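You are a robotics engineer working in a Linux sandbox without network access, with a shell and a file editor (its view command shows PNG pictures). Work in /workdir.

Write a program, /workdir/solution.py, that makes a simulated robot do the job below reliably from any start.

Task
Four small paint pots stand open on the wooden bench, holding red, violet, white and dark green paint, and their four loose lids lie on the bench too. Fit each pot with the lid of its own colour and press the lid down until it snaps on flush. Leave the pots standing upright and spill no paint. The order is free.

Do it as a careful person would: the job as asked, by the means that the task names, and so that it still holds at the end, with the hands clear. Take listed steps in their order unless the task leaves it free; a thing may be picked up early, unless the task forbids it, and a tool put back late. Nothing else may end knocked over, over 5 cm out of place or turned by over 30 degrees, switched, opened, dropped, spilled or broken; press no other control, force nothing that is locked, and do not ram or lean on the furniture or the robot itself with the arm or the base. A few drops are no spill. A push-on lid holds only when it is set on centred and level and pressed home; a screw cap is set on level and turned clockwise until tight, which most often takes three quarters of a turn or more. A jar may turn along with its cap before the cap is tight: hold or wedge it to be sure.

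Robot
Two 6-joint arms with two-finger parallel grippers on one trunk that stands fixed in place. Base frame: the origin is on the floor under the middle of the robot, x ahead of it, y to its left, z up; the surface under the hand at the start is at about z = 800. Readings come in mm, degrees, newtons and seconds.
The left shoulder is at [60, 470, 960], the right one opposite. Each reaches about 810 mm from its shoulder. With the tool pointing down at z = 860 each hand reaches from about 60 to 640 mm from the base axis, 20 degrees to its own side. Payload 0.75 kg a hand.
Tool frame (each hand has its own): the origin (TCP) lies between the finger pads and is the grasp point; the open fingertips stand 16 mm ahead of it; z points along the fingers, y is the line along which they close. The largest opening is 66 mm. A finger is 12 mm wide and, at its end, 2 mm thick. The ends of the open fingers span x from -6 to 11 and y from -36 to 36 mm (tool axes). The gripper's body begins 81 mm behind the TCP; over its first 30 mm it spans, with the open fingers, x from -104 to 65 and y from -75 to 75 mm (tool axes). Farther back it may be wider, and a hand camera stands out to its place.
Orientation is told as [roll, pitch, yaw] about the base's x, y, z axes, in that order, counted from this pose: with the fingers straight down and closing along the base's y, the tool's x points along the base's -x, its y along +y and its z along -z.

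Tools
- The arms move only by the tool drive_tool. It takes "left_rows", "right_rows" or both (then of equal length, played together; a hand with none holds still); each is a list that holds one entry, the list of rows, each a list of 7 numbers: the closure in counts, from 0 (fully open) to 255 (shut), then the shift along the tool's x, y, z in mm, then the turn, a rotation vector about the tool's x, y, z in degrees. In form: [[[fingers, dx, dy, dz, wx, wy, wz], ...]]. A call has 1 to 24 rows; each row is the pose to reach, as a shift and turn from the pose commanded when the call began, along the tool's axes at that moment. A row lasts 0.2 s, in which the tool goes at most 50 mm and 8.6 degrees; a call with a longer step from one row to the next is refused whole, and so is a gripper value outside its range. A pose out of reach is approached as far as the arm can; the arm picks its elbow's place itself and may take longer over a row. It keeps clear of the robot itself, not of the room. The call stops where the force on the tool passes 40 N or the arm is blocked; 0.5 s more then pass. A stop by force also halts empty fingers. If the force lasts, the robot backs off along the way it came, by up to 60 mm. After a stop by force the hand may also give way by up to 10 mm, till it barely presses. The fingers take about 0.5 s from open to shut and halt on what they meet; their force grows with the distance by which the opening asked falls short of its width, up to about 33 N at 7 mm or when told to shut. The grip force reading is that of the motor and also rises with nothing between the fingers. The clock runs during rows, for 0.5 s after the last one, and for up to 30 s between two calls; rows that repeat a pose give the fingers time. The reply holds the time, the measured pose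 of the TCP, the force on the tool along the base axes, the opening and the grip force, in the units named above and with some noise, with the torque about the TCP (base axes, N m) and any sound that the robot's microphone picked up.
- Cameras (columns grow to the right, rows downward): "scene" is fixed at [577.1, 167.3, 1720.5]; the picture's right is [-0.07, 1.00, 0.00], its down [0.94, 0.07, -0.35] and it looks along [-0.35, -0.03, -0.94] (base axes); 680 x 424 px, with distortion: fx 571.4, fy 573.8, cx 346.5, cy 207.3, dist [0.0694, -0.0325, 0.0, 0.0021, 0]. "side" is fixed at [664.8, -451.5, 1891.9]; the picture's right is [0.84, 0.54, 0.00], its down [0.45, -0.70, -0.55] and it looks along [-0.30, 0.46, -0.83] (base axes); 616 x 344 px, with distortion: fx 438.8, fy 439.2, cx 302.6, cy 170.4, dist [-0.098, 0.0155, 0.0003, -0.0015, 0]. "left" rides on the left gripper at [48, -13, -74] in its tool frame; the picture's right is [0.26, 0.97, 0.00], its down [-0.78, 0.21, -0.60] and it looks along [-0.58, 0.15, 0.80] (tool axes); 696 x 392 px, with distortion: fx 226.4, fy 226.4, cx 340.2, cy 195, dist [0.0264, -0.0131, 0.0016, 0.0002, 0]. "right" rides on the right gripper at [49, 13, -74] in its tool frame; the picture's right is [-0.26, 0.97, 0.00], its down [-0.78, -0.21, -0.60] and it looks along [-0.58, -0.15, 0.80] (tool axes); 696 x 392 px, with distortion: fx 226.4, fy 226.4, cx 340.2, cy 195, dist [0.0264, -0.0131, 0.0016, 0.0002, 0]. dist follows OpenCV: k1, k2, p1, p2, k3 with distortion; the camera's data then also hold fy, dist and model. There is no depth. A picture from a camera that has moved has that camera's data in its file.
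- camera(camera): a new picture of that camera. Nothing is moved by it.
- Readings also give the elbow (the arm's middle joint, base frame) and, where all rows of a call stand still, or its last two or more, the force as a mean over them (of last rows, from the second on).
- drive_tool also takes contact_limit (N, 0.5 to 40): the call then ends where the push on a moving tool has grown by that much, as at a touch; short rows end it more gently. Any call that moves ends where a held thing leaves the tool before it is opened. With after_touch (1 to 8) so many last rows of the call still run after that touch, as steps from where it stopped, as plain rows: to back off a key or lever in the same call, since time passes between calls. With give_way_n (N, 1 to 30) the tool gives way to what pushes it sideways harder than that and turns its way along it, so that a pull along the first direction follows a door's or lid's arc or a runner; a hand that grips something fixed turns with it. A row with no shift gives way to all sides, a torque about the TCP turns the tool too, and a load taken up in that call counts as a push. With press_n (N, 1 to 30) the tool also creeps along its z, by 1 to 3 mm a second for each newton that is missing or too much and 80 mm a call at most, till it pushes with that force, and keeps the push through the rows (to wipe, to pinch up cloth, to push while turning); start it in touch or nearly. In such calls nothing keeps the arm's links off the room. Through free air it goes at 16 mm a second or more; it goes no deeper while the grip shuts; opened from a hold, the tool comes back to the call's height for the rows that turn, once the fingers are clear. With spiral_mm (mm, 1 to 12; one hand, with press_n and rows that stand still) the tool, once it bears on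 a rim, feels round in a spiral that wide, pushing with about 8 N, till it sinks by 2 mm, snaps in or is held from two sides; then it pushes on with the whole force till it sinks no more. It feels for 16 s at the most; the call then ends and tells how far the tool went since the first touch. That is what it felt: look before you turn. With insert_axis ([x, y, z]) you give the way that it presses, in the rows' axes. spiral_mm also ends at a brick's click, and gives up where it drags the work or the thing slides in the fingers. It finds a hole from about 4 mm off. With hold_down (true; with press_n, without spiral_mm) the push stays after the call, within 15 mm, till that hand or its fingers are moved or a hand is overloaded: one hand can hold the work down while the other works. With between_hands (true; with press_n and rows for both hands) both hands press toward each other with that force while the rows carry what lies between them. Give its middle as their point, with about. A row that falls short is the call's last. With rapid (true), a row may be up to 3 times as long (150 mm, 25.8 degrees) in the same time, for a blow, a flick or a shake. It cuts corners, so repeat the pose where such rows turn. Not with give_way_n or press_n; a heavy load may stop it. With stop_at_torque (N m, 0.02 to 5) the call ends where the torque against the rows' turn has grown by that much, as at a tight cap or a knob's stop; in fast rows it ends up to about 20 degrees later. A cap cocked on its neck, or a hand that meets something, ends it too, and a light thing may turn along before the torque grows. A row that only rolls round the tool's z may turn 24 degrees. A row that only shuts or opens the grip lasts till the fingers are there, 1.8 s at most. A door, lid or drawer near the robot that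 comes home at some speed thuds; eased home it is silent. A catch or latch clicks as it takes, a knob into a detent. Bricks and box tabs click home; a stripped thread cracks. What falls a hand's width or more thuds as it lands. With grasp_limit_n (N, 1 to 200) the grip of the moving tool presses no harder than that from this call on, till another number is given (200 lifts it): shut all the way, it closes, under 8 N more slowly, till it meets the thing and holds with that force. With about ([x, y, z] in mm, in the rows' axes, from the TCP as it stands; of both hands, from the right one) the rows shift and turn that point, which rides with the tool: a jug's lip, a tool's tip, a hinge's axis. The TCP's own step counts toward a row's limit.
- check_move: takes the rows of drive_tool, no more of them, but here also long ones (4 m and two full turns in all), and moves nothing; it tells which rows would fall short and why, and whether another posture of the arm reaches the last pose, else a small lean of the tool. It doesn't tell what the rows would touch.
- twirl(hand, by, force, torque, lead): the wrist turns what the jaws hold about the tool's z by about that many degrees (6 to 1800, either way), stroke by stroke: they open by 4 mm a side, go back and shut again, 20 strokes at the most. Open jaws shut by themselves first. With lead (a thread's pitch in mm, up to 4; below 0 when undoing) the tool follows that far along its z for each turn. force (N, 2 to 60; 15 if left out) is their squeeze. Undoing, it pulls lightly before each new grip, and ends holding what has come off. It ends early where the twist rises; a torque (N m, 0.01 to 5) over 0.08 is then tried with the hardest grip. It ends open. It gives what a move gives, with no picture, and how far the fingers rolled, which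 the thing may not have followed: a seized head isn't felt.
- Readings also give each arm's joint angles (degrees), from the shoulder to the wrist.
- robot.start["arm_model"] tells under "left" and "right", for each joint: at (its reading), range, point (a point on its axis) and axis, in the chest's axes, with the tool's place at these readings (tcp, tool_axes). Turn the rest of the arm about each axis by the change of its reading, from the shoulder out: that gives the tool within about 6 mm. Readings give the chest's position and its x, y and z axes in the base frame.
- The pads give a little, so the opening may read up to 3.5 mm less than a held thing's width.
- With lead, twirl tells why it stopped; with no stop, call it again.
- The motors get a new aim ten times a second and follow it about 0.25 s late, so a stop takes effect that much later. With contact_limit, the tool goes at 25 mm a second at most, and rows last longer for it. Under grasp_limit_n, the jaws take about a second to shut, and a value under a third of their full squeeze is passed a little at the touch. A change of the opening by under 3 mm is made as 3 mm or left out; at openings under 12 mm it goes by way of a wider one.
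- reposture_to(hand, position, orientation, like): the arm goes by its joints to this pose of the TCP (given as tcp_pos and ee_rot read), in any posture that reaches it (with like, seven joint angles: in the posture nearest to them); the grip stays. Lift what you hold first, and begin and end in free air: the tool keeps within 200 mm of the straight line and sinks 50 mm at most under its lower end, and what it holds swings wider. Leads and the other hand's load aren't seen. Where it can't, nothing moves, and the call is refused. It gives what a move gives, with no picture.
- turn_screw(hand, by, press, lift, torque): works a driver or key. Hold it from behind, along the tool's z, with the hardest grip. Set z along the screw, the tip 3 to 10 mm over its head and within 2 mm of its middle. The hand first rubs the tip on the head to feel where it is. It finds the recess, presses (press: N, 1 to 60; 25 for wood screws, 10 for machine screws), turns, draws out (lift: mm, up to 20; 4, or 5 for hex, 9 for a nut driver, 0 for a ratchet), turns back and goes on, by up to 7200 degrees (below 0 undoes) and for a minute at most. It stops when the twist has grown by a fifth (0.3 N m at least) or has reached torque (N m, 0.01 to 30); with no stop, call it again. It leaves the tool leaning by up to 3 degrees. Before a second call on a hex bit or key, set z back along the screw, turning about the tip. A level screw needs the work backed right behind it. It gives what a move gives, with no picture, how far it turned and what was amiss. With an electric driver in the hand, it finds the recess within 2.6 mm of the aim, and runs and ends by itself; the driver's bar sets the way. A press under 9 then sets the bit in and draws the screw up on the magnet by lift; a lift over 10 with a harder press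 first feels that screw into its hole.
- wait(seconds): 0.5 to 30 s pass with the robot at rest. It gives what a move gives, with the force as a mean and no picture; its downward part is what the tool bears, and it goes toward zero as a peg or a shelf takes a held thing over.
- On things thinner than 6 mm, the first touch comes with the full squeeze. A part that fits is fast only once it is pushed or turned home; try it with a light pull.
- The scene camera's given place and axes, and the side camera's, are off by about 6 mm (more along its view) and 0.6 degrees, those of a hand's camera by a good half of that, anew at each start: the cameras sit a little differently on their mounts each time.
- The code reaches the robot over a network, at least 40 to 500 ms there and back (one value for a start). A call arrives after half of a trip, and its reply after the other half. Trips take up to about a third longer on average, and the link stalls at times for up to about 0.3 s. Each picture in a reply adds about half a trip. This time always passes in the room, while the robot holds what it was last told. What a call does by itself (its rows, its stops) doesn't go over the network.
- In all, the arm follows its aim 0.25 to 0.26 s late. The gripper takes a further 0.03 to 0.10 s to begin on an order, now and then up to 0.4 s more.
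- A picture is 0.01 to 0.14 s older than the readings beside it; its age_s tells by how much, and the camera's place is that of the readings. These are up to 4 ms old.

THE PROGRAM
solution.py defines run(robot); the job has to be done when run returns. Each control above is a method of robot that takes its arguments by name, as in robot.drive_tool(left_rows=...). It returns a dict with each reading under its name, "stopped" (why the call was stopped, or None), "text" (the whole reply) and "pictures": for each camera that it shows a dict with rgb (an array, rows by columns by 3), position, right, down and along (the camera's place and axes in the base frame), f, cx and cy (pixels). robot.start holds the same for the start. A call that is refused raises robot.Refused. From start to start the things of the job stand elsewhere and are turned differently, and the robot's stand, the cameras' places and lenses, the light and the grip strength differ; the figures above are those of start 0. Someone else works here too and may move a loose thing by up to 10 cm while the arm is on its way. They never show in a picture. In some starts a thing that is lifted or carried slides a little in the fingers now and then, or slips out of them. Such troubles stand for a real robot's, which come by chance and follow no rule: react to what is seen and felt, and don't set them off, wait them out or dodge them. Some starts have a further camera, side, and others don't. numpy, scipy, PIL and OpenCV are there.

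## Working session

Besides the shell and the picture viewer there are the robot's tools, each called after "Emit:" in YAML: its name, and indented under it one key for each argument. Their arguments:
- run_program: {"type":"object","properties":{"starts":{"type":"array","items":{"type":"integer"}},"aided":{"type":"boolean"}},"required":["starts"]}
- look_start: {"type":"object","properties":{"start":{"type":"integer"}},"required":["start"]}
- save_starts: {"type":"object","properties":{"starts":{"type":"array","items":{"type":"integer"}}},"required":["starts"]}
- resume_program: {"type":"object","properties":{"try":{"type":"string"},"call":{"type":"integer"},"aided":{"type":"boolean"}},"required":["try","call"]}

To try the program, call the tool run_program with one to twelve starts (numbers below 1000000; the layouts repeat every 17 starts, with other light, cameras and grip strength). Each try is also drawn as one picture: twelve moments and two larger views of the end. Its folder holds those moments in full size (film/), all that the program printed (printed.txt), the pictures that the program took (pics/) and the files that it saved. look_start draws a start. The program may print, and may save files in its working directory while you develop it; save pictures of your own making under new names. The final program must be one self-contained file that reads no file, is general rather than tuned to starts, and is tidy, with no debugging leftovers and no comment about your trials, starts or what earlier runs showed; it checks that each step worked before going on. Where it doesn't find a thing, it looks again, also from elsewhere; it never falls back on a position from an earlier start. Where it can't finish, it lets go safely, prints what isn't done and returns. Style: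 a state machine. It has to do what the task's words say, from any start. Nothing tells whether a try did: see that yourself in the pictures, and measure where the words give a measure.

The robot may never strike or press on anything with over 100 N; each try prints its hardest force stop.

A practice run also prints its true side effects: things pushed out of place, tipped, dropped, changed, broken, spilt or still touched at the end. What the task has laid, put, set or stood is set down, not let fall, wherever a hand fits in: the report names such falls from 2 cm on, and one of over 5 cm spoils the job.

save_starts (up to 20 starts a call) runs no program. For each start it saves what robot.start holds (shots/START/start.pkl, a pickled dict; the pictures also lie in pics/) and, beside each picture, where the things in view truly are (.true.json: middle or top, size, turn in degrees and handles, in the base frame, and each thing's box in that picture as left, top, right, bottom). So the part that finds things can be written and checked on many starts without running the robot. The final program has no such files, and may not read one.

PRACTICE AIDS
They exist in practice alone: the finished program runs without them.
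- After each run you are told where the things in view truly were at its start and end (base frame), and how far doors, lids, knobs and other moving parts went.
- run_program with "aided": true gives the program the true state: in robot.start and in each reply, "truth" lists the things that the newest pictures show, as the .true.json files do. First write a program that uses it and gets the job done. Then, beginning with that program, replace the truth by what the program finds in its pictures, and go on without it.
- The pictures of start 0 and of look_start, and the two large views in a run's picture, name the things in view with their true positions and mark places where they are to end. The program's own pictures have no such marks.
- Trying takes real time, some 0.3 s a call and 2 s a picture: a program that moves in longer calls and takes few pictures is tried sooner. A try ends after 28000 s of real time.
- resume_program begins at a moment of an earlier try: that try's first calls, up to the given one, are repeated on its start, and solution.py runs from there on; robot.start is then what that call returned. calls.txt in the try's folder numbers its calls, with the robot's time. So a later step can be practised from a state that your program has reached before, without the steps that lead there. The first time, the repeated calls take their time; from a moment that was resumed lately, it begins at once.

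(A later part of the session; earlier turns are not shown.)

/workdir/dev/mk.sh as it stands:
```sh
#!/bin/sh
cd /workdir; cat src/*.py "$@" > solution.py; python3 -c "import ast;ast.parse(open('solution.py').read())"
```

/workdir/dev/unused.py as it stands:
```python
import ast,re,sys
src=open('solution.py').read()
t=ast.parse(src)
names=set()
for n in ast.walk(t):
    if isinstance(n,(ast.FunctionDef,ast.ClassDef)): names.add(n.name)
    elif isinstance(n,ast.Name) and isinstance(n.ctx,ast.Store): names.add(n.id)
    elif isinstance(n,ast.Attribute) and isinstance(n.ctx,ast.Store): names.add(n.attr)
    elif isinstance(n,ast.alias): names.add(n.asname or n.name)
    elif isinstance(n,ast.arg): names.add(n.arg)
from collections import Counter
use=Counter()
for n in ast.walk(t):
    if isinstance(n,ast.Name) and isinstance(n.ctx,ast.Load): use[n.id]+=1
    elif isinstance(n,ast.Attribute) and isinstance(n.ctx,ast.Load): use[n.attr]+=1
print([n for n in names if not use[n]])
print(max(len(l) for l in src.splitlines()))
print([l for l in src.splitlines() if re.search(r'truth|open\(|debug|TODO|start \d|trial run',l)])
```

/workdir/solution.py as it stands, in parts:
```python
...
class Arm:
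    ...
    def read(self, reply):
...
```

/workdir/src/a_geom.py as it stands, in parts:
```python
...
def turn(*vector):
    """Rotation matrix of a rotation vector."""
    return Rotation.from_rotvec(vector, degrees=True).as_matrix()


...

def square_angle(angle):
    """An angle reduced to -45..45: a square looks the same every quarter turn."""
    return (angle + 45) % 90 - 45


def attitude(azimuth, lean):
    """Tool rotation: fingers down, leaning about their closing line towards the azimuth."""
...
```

View /tmp/ends.png

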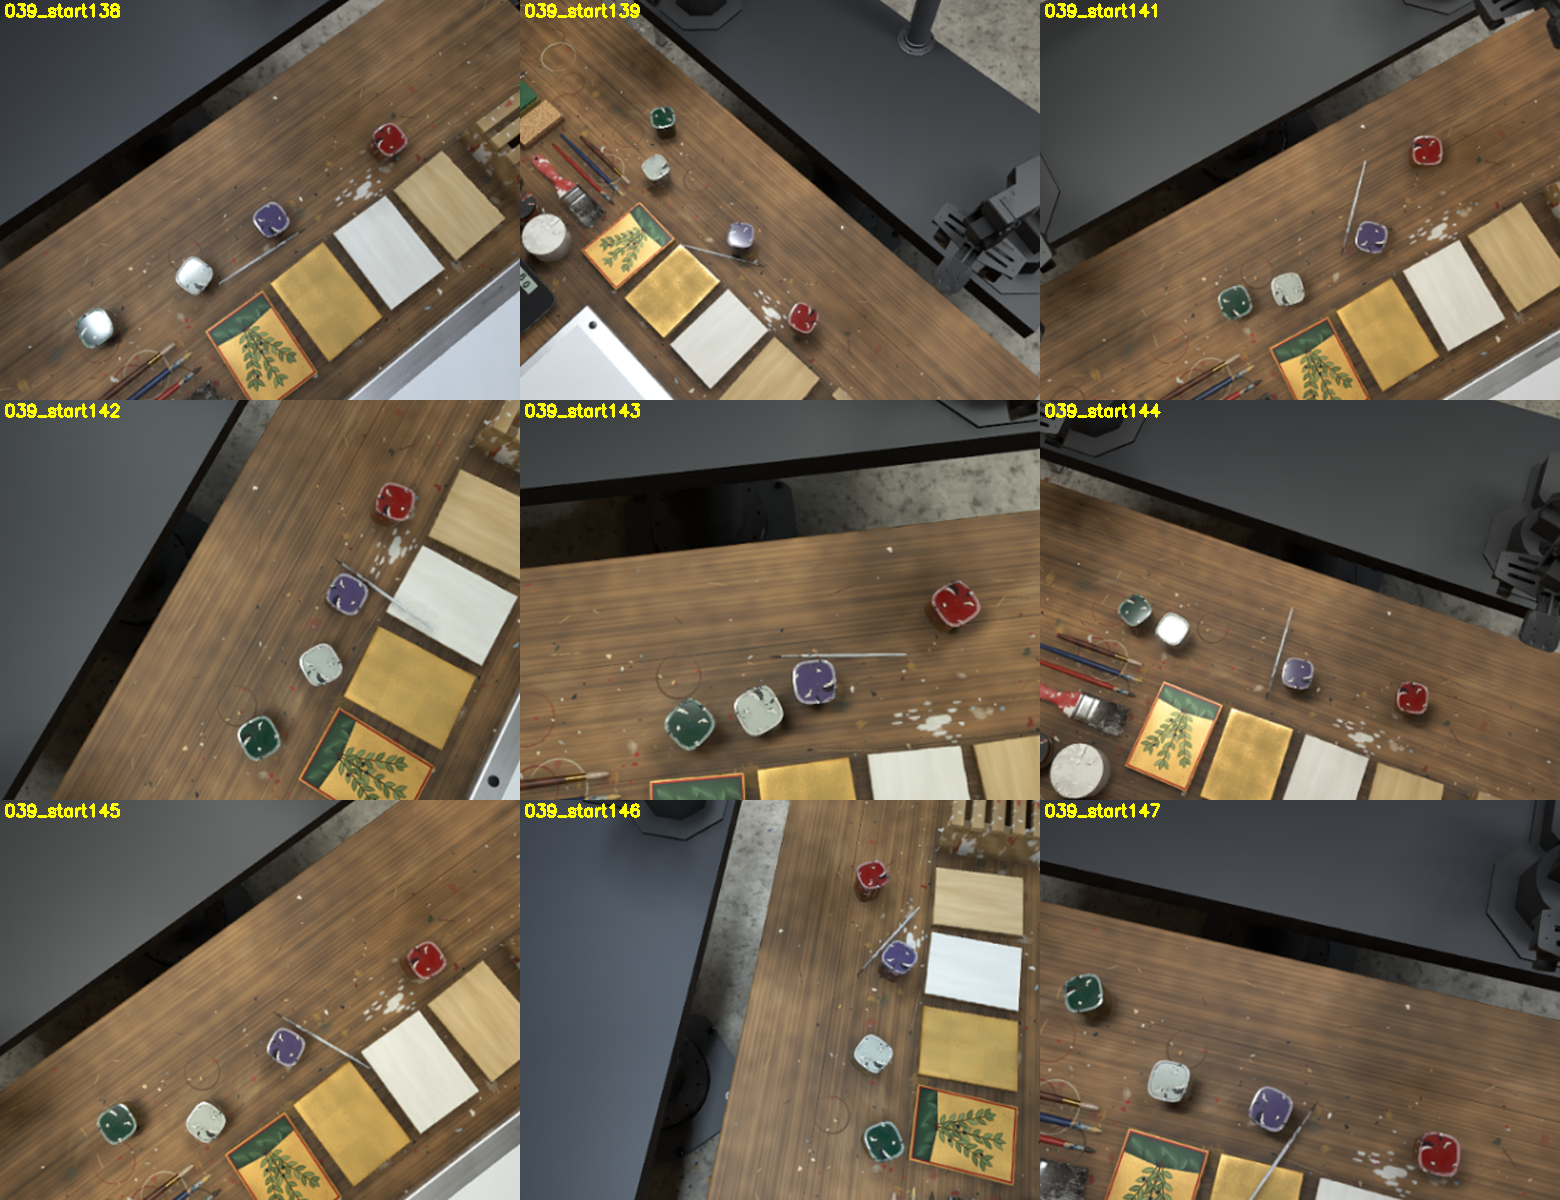

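```bash
cd /workdir && python3 - <<'E'
p='src/a_geom.py'; s=open(p).read()
old='''def square_angle(angle):
    """An angle reduced to -45..45: a square looks the same every quarter turn."""
    return (angle + 45) % 90 - 45


'''
assert old in s
open(p,'w').write(s.replace(old,''))
w=open('dev/wrap.py').read()
open('dev/wrap.py','w').write('\n\n'+old+w)
E
sh dev/mk.sh && python3 dev/unused.py && python3 -c "import solution" && grep -n "#" solution.py | grep -v -- "-----" | cut -c1-190; md5sum solution.py
```

```text
['__init__', '_']
141
[]
18:# The bench and the things on it. Pots and lids are rounded squares (superellipses).
20:BENCH_AREA = (230.0, 650.0, -520.0, 560.0)  # x and y range in which things are looked for
24:LID_OVERLAP = 3.6  # how far a closed lid reaches down over the rim
26:# The gripper, in the tool's frame.
30:PINCHED = 75  # a closure at which the fingers hold a lid by two sides, but leave alone one that stands askew
31:FINGER = ((16, -5, 7, 3), (0, -9, 11, 10), (-20, -16, 17, 19), (-45, -24, 24, 27), (-62, -28, 28, 30))  # z, x from, x to, thickness
210:        self.free = np.ones(self.rgb.shape[:2], np.uint8)  # where the gripper does not block the view
262:        self.shift = np.zeros(3)  # along the bench, which a hand's own pictures cannot tell
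297:        view.spots = view.rays(np.array([spots[k].pt for k in small]) - 0.25)  # SIFT tells a quarter pixel too much
445:    shade: float  # how much its contrast in brightness counts when it is measured
452:# Tints (log of red and of blue over green), counted from the tint of the bench.
454:WOOD_TINT = 0.2  # bare wood stays within this
455:# The same for the lit part of a lid's top, and the log of its brightness over the bench's.
458:# How far a fit may shift and turn a thing that stands on the bench; seen from close by, its size tells its distance.
466:    colour: str  # None for a tint that is none of the paints
540:    # The top of a lid on a pot can pass for a rim, and the paint in a pot for a lid on the bench.
721:CLEAR_Z = 882.0  # the lowest point of a travelling hand stays above this
736:    STIFFNESS = np.array([1.5, 4.6, 4.0, 0.8, 1.0, 0.3])  # N m for each degree by which an aim leads
744:        self.bias = np.zeros(6)  # by how much the camera's given place differs from the arm's readings, in joint angles
746:        self.grip = None  # pose of the held lid in the tool's frame
747:        self.face = None  # its LidFace, if its top faces the hand
831:        # A joint that went steadily one way at the end shows that edge of its band.
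1012:MIDDLE = flat_pose(330, 0, LOOSE_LID.height, 45)  # both hands reach the bench here
1014:# x, y, z, azimuth, lean and bank of the left hand's survey poses; the right hand's are their mirror images.
1058:    relay: bool = False  # only lay the lid down in the middle, from where it is easier to take to its pot
1176:        self.pots, self.lids = {}, {}  # by colour
1177:        self.faces = {}  # the tops of the lids that have been handled, each in its four quarter turns
1179:        self.surveys = {}  # for each hand that is calibrated, its sets of views of the bench in their order
1180:        self.decoys = []  # places where something only looked like a pot or a lid
1293:    PICKS, SEARCHES, DRAGS, TOPPLES = 14, 3, 4, 3  # for each colour
1296:    SUNK, SEATED = -4.0, 2.0  # between these heights, counted from a closed lid's, a lid has gone over the rim
1304:        self.doubts = {}  # by colour
1306:        self.station = None  # for the lid on the bench or on its pot, whichever comes next
1307:        self.pot = None  # exact pose of the pot, as the working hand measured it
1445:    # ---- states
1482:        # A lid that has fallen goes first, as it may lie on another lid or on a pot.
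1530:        twist = (20, 0, -20)[self.count["topple", self.colour] % 3]  # a pinch that has missed is tried at another angle
1538:        # It is laid down like a flat lid that hangs below the fingers, with the hand tipped so that it cannot stay upright.
1624:        if self.count["landing"]:  # the last landing may have pushed the pot a little
1660:        if not stopped:  # after a force stop the robot eases off by itself
1666:        # A seated lid is never lifted again: if it holds after all, the pot would come with it.
d10d9c3899a11b12e342f1ba3a14ccf4  solution.py
```

Emit:
run_program:
  starts: [150,151,152,153,154,155,156,157,158,159,165,166]

```text
start 150: the program ran to its end; ended at 513 s after 266 calls; force stops 0; side effects: none; picture: runs/040_start150/film.png
truly, at the start (base frame, mm): red paint pot middle [464.0, 234.0, 830.0], turned 130.0 degrees; violet paint pot middle [470.0, 83.0, 830.0], turned 88.0 degrees; white paint pot middle [451.0, -40.0, 830.0], turned 66.0 degrees; dark green paint pot middle [457.0, -271.0, 830.0], turned -70.0 degrees; white pot lid middle [370.0, -140.0, 804.0], turned -90.0 degrees; dark green pot lid middle [370.0, -20.0, 804.0], turned -90.0 degrees; red pot lid middle [370.0, 100.0, 804.0], turned -90.0 degrees; agate burnisher middle [518.0, -260.0, 806.0], turned 90.0 degrees; fine brush middle [431.0, 127.0, 803.0], turned -89.0 degrees; varnish brush middle [547.0, -273.0, 806.0], turned 90.0 degrees; finished olive panel middle [615.0, -65.0, 809.0], turned -92.0 degrees; bole brush middle [575.0, -270.0, 805.0], turned 90.0 degrees; drying rack middle [630.0, 570.0, 850.0], turned -90.0 degrees; flat gesso brush middle [625.0, -270.0, 808.0], turned 90.0 degrees; violet pot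 lid middle [370.0, 220.0, 804.0], turned -90.0 degrees; gilded panel middle [615.0, 75.0, 809.0], turned -89.0 degrees
truly, at the end (base frame, mm): red paint pot middle [463.0, 235.0, 830.0], turned 130.0 degrees; violet paint pot middle [469.0, 84.0, 830.0], turned 88.0 degrees; white paint pot middle [451.0, -40.0, 830.0], turned 66.0 degrees; dark green paint pot middle [456.0, -270.0, 830.0], turned -70.0 degrees; dark green pot lid middle [456.0, -270.0, 860.0], turned -69.0 degrees; red pot lid middle [463.0, 235.0, 860.0], turned -140.0 degrees; agate burnisher middle [518.0, -260.0, 806.0], turned 90.0 degrees; sanding block middle [570.0, -440.0, 815.0], turned 0.0 degrees; water mister trigger middle [575.0, -654.0, 980.0], turned to -0.0 degrees (shut 0.0, open 20.0); sponge middle [570.0, -520.0, 816.0]; varnish brush middle [547.0, -273.0, 806.0], turned 90.0 degrees; fine brush middle [431.0, 127.0, 803.0], turned -89.0 degrees; bole brush middle [575.0, -270.0, 805.0], turned 90.0 degrees; bare lime panel middle [615.0, 355.0, 809.0], turned -88.0 degrees; violet pot lid middle [469.0, 84.0, 860.0], turned -92.0 degrees; drying rack middle [630.0, 570.0, 850.0], turned -90.0 degrees
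truly, parts that move: water mister trigger turns from 0 (shut) to 20 (open) degrees: -0 at the start, -0 to -0 on the way, -0 at the end; light box power button slides from 0 (shut) to 2 (open) mm: -0 at the start, -0 to -0 on the way, -0 at the end
The white lid sits flush on its pot.
The dark green lid sits flush on its pot.
The violet lid sits flush on its pot.
The red lid sits flush on its pot.

start 151: the simulator could not run this start; take another

start 152: the program ran to its end; ended at 654 s after 364 calls; force stops 0; side effects: none; picture: runs/040_start152/film.png
truly, at the start (base frame, mm): red paint pot middle [474.0, 305.0, 830.0], turned 164.0 degrees; violet paint pot middle [477.0, 167.0, 830.0], turned -82.0 degrees; white paint pot middle [440.0, 84.0, 830.0], turned -178.0 degrees; dark green paint pot middle [445.0, -122.0, 830.0], turned -65.0 degrees; white pot lid middle [370.0, -90.0, 804.0], turned -90.0 degrees; dark green pot lid middle [370.0, 30.0, 804.0], turned -90.0 degrees; violet pot lid middle [370.0, 270.0, 804.0], turned -90.0 degrees; red pot lid middle [370.0, 150.0, 804.0], turned -90.0 degrees; agate burnisher middle [518.0, -210.0, 806.0], turned 90.0 degrees; fine brush middle [520.0, 130.0, 803.0], turned 93.0 degrees; varnish brush middle [547.0, -223.0, 806.0], turned 90.0 degrees; gessoed panel middle [615.0, 265.0, 809.0], turned -91.0 degrees; finished olive panel middle [615.0, -15.0, 809.0], turned -92.0 degrees; bole brush middle [575.0, -220.0, 805.0], turned 90.0 degrees; gilded panel middle [615.0, 125.0, 809.0], turned -89.0 degrees; bare lime panel middle [615.0, 405.0, 809.0], turned -88.0 degrees
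truly, at the end (base frame, mm): red paint pot middle [468.0, 306.0, 830.0], turned 163.0 degrees; violet paint pot middle [482.0, 164.0, 830.0], turned -81.0 degrees; white paint pot middle [438.0, 86.0, 830.0], turned -178.0 degrees; dark green paint pot middle [443.0, -123.0, 830.0], turned -65.0 degrees; red pot lid middle [468.0, 306.0, 860.0], turned -17.0 degrees; water mister trigger middle [575.0, -604.0, 980.0], turned to -0.0 degrees (shut 0.0, open 20.0); violet pot lid middle [482.0, 164.0, 860.0], turned -80.0 degrees; sanding block middle [570.0, -390.0, 815.0], turned 0.0 degrees; sponge middle [570.0, -470.0, 816.0]; dark green pot lid middle [443.0, -123.0, 860.0], turned -154.0 degrees; agate burnisher middle [518.0, -210.0, 806.0], turned 90.0 degrees; white pot lid middle [438.0, 86.0, 860.0], turned -87.0 degrees; water mister middle [575.0, -635.0, 912.0], turned -90.0 degrees; teaspoon middle [565.0, -535.0, 807.0], turned 0.0 degrees; varnish brush middle [547.0, -223.0, 806.0], turned 90.0 degrees; stirring stick middle [515.0, -660.0, 802.0], turned -90.0 degrees
truly, parts that move: card drawer slides from 0 (shut) to 340 (open) mm: 0 at the start, 0 to 0 on the way, 0 at the end; water mister trigger turns from 0 (shut) to 20 (open) degrees: -0 at the start, -0 to -0 on the way, -0 at the end; gilding drawer slides from 0 (shut) to 340 (open) mm: 0 at the start, 0 to 0 on the way, 0 at the end; light box power button slides from 0 (shut) to 2 (open) mm: -0 at the start, -0 to -0 on the way, -0 at the end
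The dark green lid sits flush on its pot.
set_on: the lid has slipped out of the fingers
grasp: the fingers hold only the edge of the violet lid
The violet lid sits flush on its pot.
The red lid sits flush on its pot.
The white lid sits flush on its pot.

start 153: the program ran to its end; ended at 536 s after 273 calls; force stops 0; side effects: none; picture: runs/040_start153/film.png
truly, at the start (base frame, mm): red paint pot middle [411.0, 381.0, 830.0], turned -138.0 degrees; violet paint pot middle [467.0, 197.0, 830.0], turned 81.0 degrees; white paint pot middle [472.0, 10.0, 830.0], turned 154.0 degrees; dark green paint pot middle [460.0, -117.0, 830.0], turned -94.0 degrees; white pot lid middle [370.0, -90.0, 804.0], turned -90.0 degrees; dark green pot lid middle [370.0, 30.0, 804.0], turned -90.0 degrees; violet pot lid middle [370.0, 270.0, 804.0], turned -90.0 degrees; red pot lid middle [370.0, 150.0, 804.0], turned -90.0 degrees; fine brush middle [436.0, 242.0, 803.0], turned -105.0 degrees; agate burnisher middle [518.0, -210.0, 806.0], turned 90.0 degrees; varnish brush middle [547.0, -223.0, 806.0], turned 90.0 degrees; finished olive panel middle [615.0, -15.0, 809.0], turned -92.0 degrees; bole brush middle [575.0, -220.0, 805.0], turned 90.0 degrees; gessoed panel middle [615.0, 265.0, 809.0], turned -91.0 degrees; flat gesso brush middle [625.0, -220.0, 808.0], turned 90.0 degrees; gilded panel middle [615.0, 125.0, 809.0], turned -89.0 degrees
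truly, at the end (base frame, mm): red paint pot middle [410.0, 381.0, 830.0], turned -137.0 degrees; violet paint pot middle [467.0, 197.0, 830.0], turned 81.0 degrees; white paint pot middle [469.0, 12.0, 830.0], turned 152.0 degrees; dark green paint pot middle [458.0, -118.0, 830.0], turned -94.0 degrees; red pot lid middle [410.0, 381.0, 860.0], turned 43.0 degrees; fine brush middle [436.0, 242.0, 803.0], turned -105.0 degrees; violet pot lid middle [467.0, 197.0, 860.0], turned -9.0 degrees; water mister trigger middle [575.0, -604.0, 980.0], turned to -0.0 degrees (shut 0.0, open 20.0); sanding block middle [570.0, -390.0, 815.0], turned 0.0 degrees; sponge middle [570.0, -470.0, 816.0]; dark green pot lid middle [458.0, -118.0, 860.0], turned 177.0 degrees; agate burnisher middle [518.0, -210.0, 806.0], turned 90.0 degrees; water mister middle [575.0, -635.0, 912.0], turned -90.0 degrees; teaspoon middle [565.0, -535.0, 807.0], turned 0.0 degrees; varnish brush middle [547.0, -223.0, 806.0], turned 90.0 degrees; stirring stick middle [515.0, -660.0, 802.0], turned -90.0 degrees
truly, parts that move: light box power button slides from 0 (shut) to 2 (open) mm: -0 at the start, -0 to -0 on the way, -0 at the end; water mister trigger turns from 0 (shut) to 20 (open) degrees: -0 at the start, -0 to -0 on the way, -0 at the end
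The dark green lid sits flush on its pot.
The violet lid sits flush on its pot.
The red lid sits flush on its pot.
The white lid sits flush on its pot.

start 154: the simulator could not run this start; take another

start 155: the program ran to its end; ended at 543 s after 289 calls; force stops 0; side effects: none; picture: runs/040_start155/film.png
truly, at the start (base frame, mm): red paint pot middle [466.0, 331.0, 830.0], turned 89.0 degrees; violet paint pot middle [453.0, 77.0, 830.0], turned -90.0 degrees; white paint pot middle [451.0, -81.0, 830.0], turned 18.0 degrees; dark green paint pot middle [423.0, -256.0, 830.0], turned -3.0 degrees; white pot lid middle [370.0, -140.0, 804.0], turned -90.0 degrees; dark green pot lid middle [370.0, -20.0, 804.0], turned -90.0 degrees; red pot lid middle [370.0, 100.0, 804.0], turned -90.0 degrees; violet pot lid middle [370.0, 220.0, 804.0], turned -90.0 degrees; agate burnisher middle [518.0, -260.0, 806.0], turned 90.0 degrees; fine brush middle [490.0, 34.0, 803.0], turned 85.0 degrees; varnish brush middle [547.0, -273.0, 806.0], turned 90.0 degrees; bole brush middle [575.0, -270.0, 805.0], turned 90.0 degrees; finished olive panel middle [615.0, -65.0, 809.0], turned -92.0 degrees; flat gesso brush middle [625.0, -270.0, 808.0], turned 90.0 degrees; gessoed panel middle [615.0, 215.0, 809.0], turned -91.0 degrees; gilded panel middle [615.0, 75.0, 809.0], turned -89.0 degrees
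truly, at the end (base frame, mm): red paint pot middle [463.0, 332.0, 830.0], turned 89.0 degrees; violet paint pot middle [453.0, 77.0, 830.0], turned -90.0 degrees; white paint pot middle [451.0, -82.0, 830.0], turned 18.0 degrees; dark green paint pot middle [423.0, -256.0, 830.0], turned -3.0 degrees; red pot lid middle [463.0, 332.0, 860.0], turned -90.0 degrees; dark green pot lid middle [423.0, -256.0, 860.0], turned -92.0 degrees; agate burnisher middle [518.0, -260.0, 806.0], turned 90.0 degrees; sanding block middle [570.0, -440.0, 815.0], turned 0.0 degrees; sponge middle [570.0, -520.0, 816.0]; varnish brush middle [547.0, -273.0, 806.0], turned 90.0 degrees; bole brush middle [575.0, -270.0, 805.0], turned 90.0 degrees; violet pot lid middle [453.0, 77.0, 860.0], turned -1.0 degrees; white pot lid middle [451.0, -82.0, 860.0], turned -71.0 degrees; bare lime panel middle [615.0, 355.0, 809.0], turned -88.0 degrees
truly, parts that move: light box power button slides from 0 (shut) to 2 (open) mm: -0 at the start, -0 to -0 on the way, -0 at the end; water mister trigger turns from 0 (shut) to 20 (open) degrees: -0 at the start, -0 to -0 on the way, -0 at the end
The white lid sits flush on its pot.
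The dark green lid sits flush on its pot.
The violet lid sits flush on its pot.
The red lid sits flush on its pot.

start 156: the program ran to its end; ended at 474 s after 278 calls; force stops 0; side effects: none; picture: runs/040_start156/film.png
truly, at the start (base frame, mm): red paint pot middle [479.0, 265.0, 830.0], turned 105.0 degrees; violet paint pot middle [445.0, 55.0, 830.0], turned -50.0 degrees; white paint pot middle [463.0, -187.0, 830.0], turned -8.0 degrees; dark green paint pot middle [369.0, -270.0, 830.0], turned 146.0 degrees; red pot lid middle [370.0, 50.0, 804.0], turned -90.0 degrees; violet pot lid middle [370.0, 170.0, 804.0], turned -90.0 degrees; white pot lid middle [370.0, -190.0, 804.0], turned -90.0 degrees; dark green pot lid middle [370.0, -70.0, 804.0], turned -90.0 degrees; fine brush middle [488.0, 46.0, 803.0], turned 119.0 degrees; agate burnisher middle [518.0, -310.0, 806.0], turned 90.0 degrees; gilded panel middle [615.0, 25.0, 809.0], turned -89.0 degrees; gessoed panel middle [615.0, 165.0, 809.0], turned -91.0 degrees; varnish brush middle [547.0, -323.0, 806.0], turned 90.0 degrees; finished olive panel middle [615.0, -115.0, 809.0], turned -92.0 degrees; bole brush middle [575.0, -320.0, 805.0], turned 90.0 degrees; bare lime panel middle [615.0, 305.0, 809.0], turned -88.0 degrees
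truly, at the end (base frame, mm): red paint pot middle [478.0, 265.0, 830.0], turned 106.0 degrees; violet paint pot middle [444.0, 56.0, 830.0], turned -50.0 degrees; white paint pot middle [461.0, -189.0, 830.0], turned -8.0 degrees; dark green paint pot middle [368.0, -270.0, 830.0], turned 146.0 degrees; dark green pot lid middle [368.0, -270.0, 860.0], turned -124.0 degrees; red pot lid middle [478.0, 265.0, 860.0], turned -74.0 degrees; white pot lid middle [461.0, -189.0, 860.0], turned 83.0 degrees; agate burnisher middle [518.0, -310.0, 806.0], turned 90.0 degrees; varnish brush middle [547.0, -323.0, 806.0], turned 90.0 degrees; sanding block middle [570.0, -490.0, 815.0], turned 0.0 degrees; bole brush middle [575.0, -320.0, 805.0], turned 90.0 degrees; sponge middle [570.0, -570.0, 816.0]; drying rack middle [630.0, 520.0, 850.0], turned -90.0 degrees; water mister trigger middle [575.0, -704.0, 980.0], turned to -0.0 degrees (shut 0.0, open 20.0)
truly, parts that move: water mister trigger turns from 0 (shut) to 20 (open) degrees: -0 at the start, -0 to -0 on the way, -0 at the end; light box power button slides from 0 (shut) to 2 (open) mm: -0 at the start, -0 to -0 on the way, -0 at the end
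The dark green lid sits flush on its pot.
The violet lid sits flush on its pot.
The red lid sits flush on its pot.
The white lid sits flush on its pot.

start 157: the simulator could not run this start; take another

start 158: the program ran to its end; ended at 523 s after 263 calls; force stops 0; side effects: none; picture: runs/040_start158/film.png
truly, at the start (base frame, mm): red paint pot middle [369.0, 249.0, 830.0], turned -29.0 degrees; violet paint pot middle [454.0, 80.0, 830.0], turned 135.0 degrees; white paint pot middle [461.0, -91.0, 830.0], turned 76.0 degrees; dark green paint pot middle [442.0, -185.0, 830.0], turned 171.0 degrees; violet pot lid middle [370.0, 170.0, 804.0], turned -90.0 degrees; fine brush middle [390.0, 89.0, 803.0], turned -45.0 degrees; red pot lid middle [370.0, 50.0, 804.0], turned -90.0 degrees; dark green pot lid middle [370.0, -70.0, 804.0], turned -90.0 degrees; white pot lid middle [370.0, -190.0, 804.0], turned -90.0 degrees; gessoed panel middle [615.0, 165.0, 809.0], turned -91.0 degrees; gilded panel middle [615.0, 25.0, 809.0], turned -89.0 degrees; gilding drawer middle [469.0, 57.0, 670.0], slid to 0.0 (shut 0.0, open 340.0); bare lime panel middle [615.0, 305.0, 809.0], turned -88.0 degrees; agate burnisher middle [518.0, -310.0, 806.0], turned 90.0 degrees; finished olive panel middle [615.0, -115.0, 809.0], turned -92.0 degrees; varnish brush middle [547.0, -323.0, 806.0], turned 90.0 degrees
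truly, at the end (base frame, mm): red paint pot middle [369.0, 249.0, 830.0], turned -28.0 degrees; violet paint pot middle [454.0, 81.0, 830.0], turned 135.0 degrees; white paint pot middle [458.0, -91.0, 830.0], turned 76.0 degrees; dark green paint pot middle [442.0, -185.0, 830.0], turned 171.0 degrees; red pot lid middle [369.0, 249.0, 860.0], turned -118.0 degrees; dark green pot lid middle [442.0, -185.0, 860.0], turned -9.0 degrees; agate burnisher middle [518.0, -310.0, 806.0], turned 90.0 degrees; varnish brush middle [547.0, -323.0, 806.0], turned 90.0 degrees; sanding block middle [570.0, -490.0, 815.0], turned 0.0 degrees; bole brush middle [575.0, -320.0, 805.0], turned 90.0 degrees; sponge middle [570.0, -570.0, 816.0]; white pot lid middle [458.0, -91.0, 860.0], turned -13.0 degrees; drying rack middle [630.0, 520.0, 850.0], turned -90.0 degrees; violet pot lid middle [454.0, 81.0, 860.0], turned 44.0 degrees; fine brush middle [390.0, 89.0, 803.0], turned -45.0 degrees
truly, parts that move: gilding drawer slides from 0 (shut) to 340 (open) mm: 0 at the start, 0 to 0 on the way, 0 at the end; brush drawer slides from 0 (shut) to 340 (open) mm: 0 at the start, 0 to 0 on the way, 0 at the end; light box power button slides from 0 (shut) to 2 (open) mm: -0 at the start, -0 to -0 on the way, -0 at the end; water mister trigger turns from 0 (shut) to 20 (open) degrees: -0 at the start, -0 to -0 on the way, -0 at the end; card drawer slides from 0 (shut) to 340 (open) mm: 0 at the start, 0 to 0 on the way, 0 at the end
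The white lid sits flush on its pot.
The dark green lid sits flush on its pot.
The red lid sits flush on its pot.
The violet lid sits flush on its pot.

start 159: the program ran to its end; ended at 537 s after 281 calls; force stops 0; side effects: none; picture: runs/040_start159/film.png
truly, at the start (base frame, mm): red paint pot middle [466.0, 250.0, 830.0], turned -172.0 degrees; violet paint pot middle [467.0, 94.0, 830.0], turned -2.0 degrees; white paint pot middle [482.0, -12.0, 830.0], turned 148.0 degrees; dark green paint pot middle [453.0, -145.0, 830.0], turned -123.0 degrees; dark green pot lid middle [370.0, -70.0, 804.0], turned -90.0 degrees; white pot lid middle [370.0, -190.0, 804.0], turned -90.0 degrees; red pot lid middle [370.0, 50.0, 804.0], turned -90.0 degrees; violet pot lid middle [370.0, 170.0, 804.0], turned -90.0 degrees; finished olive panel middle [615.0, -115.0, 809.0], turned -92.0 degrees; fine brush middle [518.0, 136.0, 817.0], turned 173.0 degrees; agate burnisher middle [518.0, -310.0, 806.0], turned 90.0 degrees; gilded panel middle [615.0, 25.0, 809.0], turned -89.0 degrees; varnish brush middle [547.0, -323.0, 806.0], turned 90.0 degrees; bole brush middle [575.0, -320.0, 805.0], turned 90.0 degrees; gilding drawer middle [469.0, 57.0, 670.0], slid to 0.0 (shut 0.0, open 340.0); drying rack middle [630.0, 520.0, 850.0], turned -90.0 degrees
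truly, at the end (base frame, mm): red paint pot middle [464.0, 251.0, 830.0], turned -171.0 degrees; violet paint pot middle [467.0, 94.0, 830.0], turned -2.0 degrees; white paint pot middle [482.0, -12.0, 830.0], turned 148.0 degrees; dark green paint pot middle [452.0, -146.0, 830.0], turned -123.0 degrees; red pot lid middle [464.0, 251.0, 860.0], turned 9.0 degrees; agate burnisher middle [518.0, -310.0, 806.0], turned 90.0 degrees; dark green pot lid middle [452.0, -146.0, 860.0], turned -33.0 degrees; varnish brush middle [547.0, -323.0, 806.0], turned 90.0 degrees; sanding block middle [570.0, -490.0, 815.0], turned 0.0 degrees; bole brush middle [575.0, -320.0, 805.0], turned 90.0 degrees; sponge middle [570.0, -570.0, 816.0]; violet pot lid middle [467.0, 94.0, 860.0], turned -3.0 degrees; drying rack middle [630.0, 520.0, 850.0], turned -90.0 degrees; water mister trigger middle [575.0, -704.0, 980.0], turned to -0.0 degrees (shut 0.0, open 20.0); brush drawer middle [469.0, 412.0, 670.0], slid to 0.0 (shut 0.0, open 340.0)
truly, parts that move: gilding drawer slides from 0 (shut) to 340 (open) mm: 0 at the start, 0 to 0 on the way, 0 at the end; water mister trigger turns from 0 (shut) to 20 (open) degrees: -0 at the start, -0 to -0 on the way, -0 at the end; brush drawer slides from 0 (shut) to 340 (open) mm: 0 at the start, 0 to 0 on the way, 0 at the end; light box power button slides from 0 (shut) to 2 (open) mm: -0 at the start, -0 to -0 on the way, -0 at the end; card drawer slides from 0 (shut) to 340 (open) mm: 0 at the start, 0 to 0 on the way, 0 at the end
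The dark green lid sits flush on its pot.
The white lid sits flush on its pot.
The red lid sits flush on its pot.
The violet lid sits flush on its pot.

start 165: the program ran to its end; ended at 609 s after 352 calls; force stops 0; side effects: none; picture: runs/040_start165/film.png
truly, at the start (base frame, mm): red paint pot middle [466.0, 175.0, 830.0], turned -156.0 degrees; violet paint pot middle [471.0, 70.0, 830.0], turned -69.0 degrees; white paint pot middle [460.0, -10.0, 830.0], turned 19.0 degrees; dark green paint pot middle [396.0, -256.0, 830.0], turned -98.0 degrees; white pot lid middle [370.0, -140.0, 804.0], turned -90.0 degrees; red pot lid middle [370.0, 100.0, 804.0], turned -90.0 degrees; dark green pot lid middle [370.0, -20.0, 804.0], turned -90.0 degrees; violet pot lid middle [370.0, 220.0, 804.0], turned -90.0 degrees; agate burnisher middle [518.0, -260.0, 806.0], turned 90.0 degrees; fine brush middle [514.0, 39.0, 803.0], turned 99.0 degrees; varnish brush middle [547.0, -273.0, 806.0], turned 90.0 degrees; bole brush middle [575.0, -270.0, 805.0], turned 90.0 degrees; finished olive panel middle [615.0, -65.0, 809.0], turned -92.0 degrees; gilded panel middle [615.0, 75.0, 809.0], turned -89.0 degrees; flat gesso brush middle [625.0, -270.0, 808.0], turned 90.0 degrees; gessoed panel middle [615.0, 215.0, 809.0], turned -91.0 degrees
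truly, at the end (base frame, mm): red paint pot middle [466.0, 175.0, 830.0], turned -156.0 degrees; violet paint pot middle [469.0, 72.0, 830.0], turned -71.0 degrees; white paint pot middle [459.0, -11.0, 830.0], turned 19.0 degrees; dark green paint pot middle [394.0, -257.0, 830.0], turned -98.0 degrees; dark green pot lid middle [394.0, -257.0, 860.0], turned -7.0 degrees; red pot lid middle [466.0, 175.0, 860.0], turned -155.0 degrees; sanding block middle [570.0, -440.0, 815.0], turned 0.0 degrees; agate burnisher middle [518.0, -260.0, 806.0], turned 90.0 degrees; water mister trigger middle [575.0, -654.0, 980.0], turned to -0.0 degrees (shut 0.0, open 20.0); sponge middle [570.0, -520.0, 816.0]; varnish brush middle [547.0, -273.0, 806.0], turned 90.0 degrees; bole brush middle [575.0, -270.0, 805.0], turned 90.0 degrees; bare lime panel middle [615.0, 355.0, 809.0], turned -88.0 degrees; teaspoon middle [565.0, -585.0, 807.0], turned 0.0 degrees; drying rack middle [630.0, 570.0, 850.0], turned -90.0 degrees
truly, parts that move: water mister trigger turns from 0 (shut) to 20 (open) degrees: -0 at the start, -0 to -0 on the way, -0 at the end; light box power button slides from 0 (shut) to 2 (open) mm: -0 at the start, -0 to -0 on the way, -0 at the end; gilding drawer slides from 0 (shut) to 340 (open) mm: 0 at the start, 0 to 0 on the way, 0 at the end
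The dark green lid sits flush on its pot.
The white lid sits flush on its pot.
The violet lid sits flush on its pot.
The red lid sits flush on its pot.

start 166: the simulator could not run this start; take another
```

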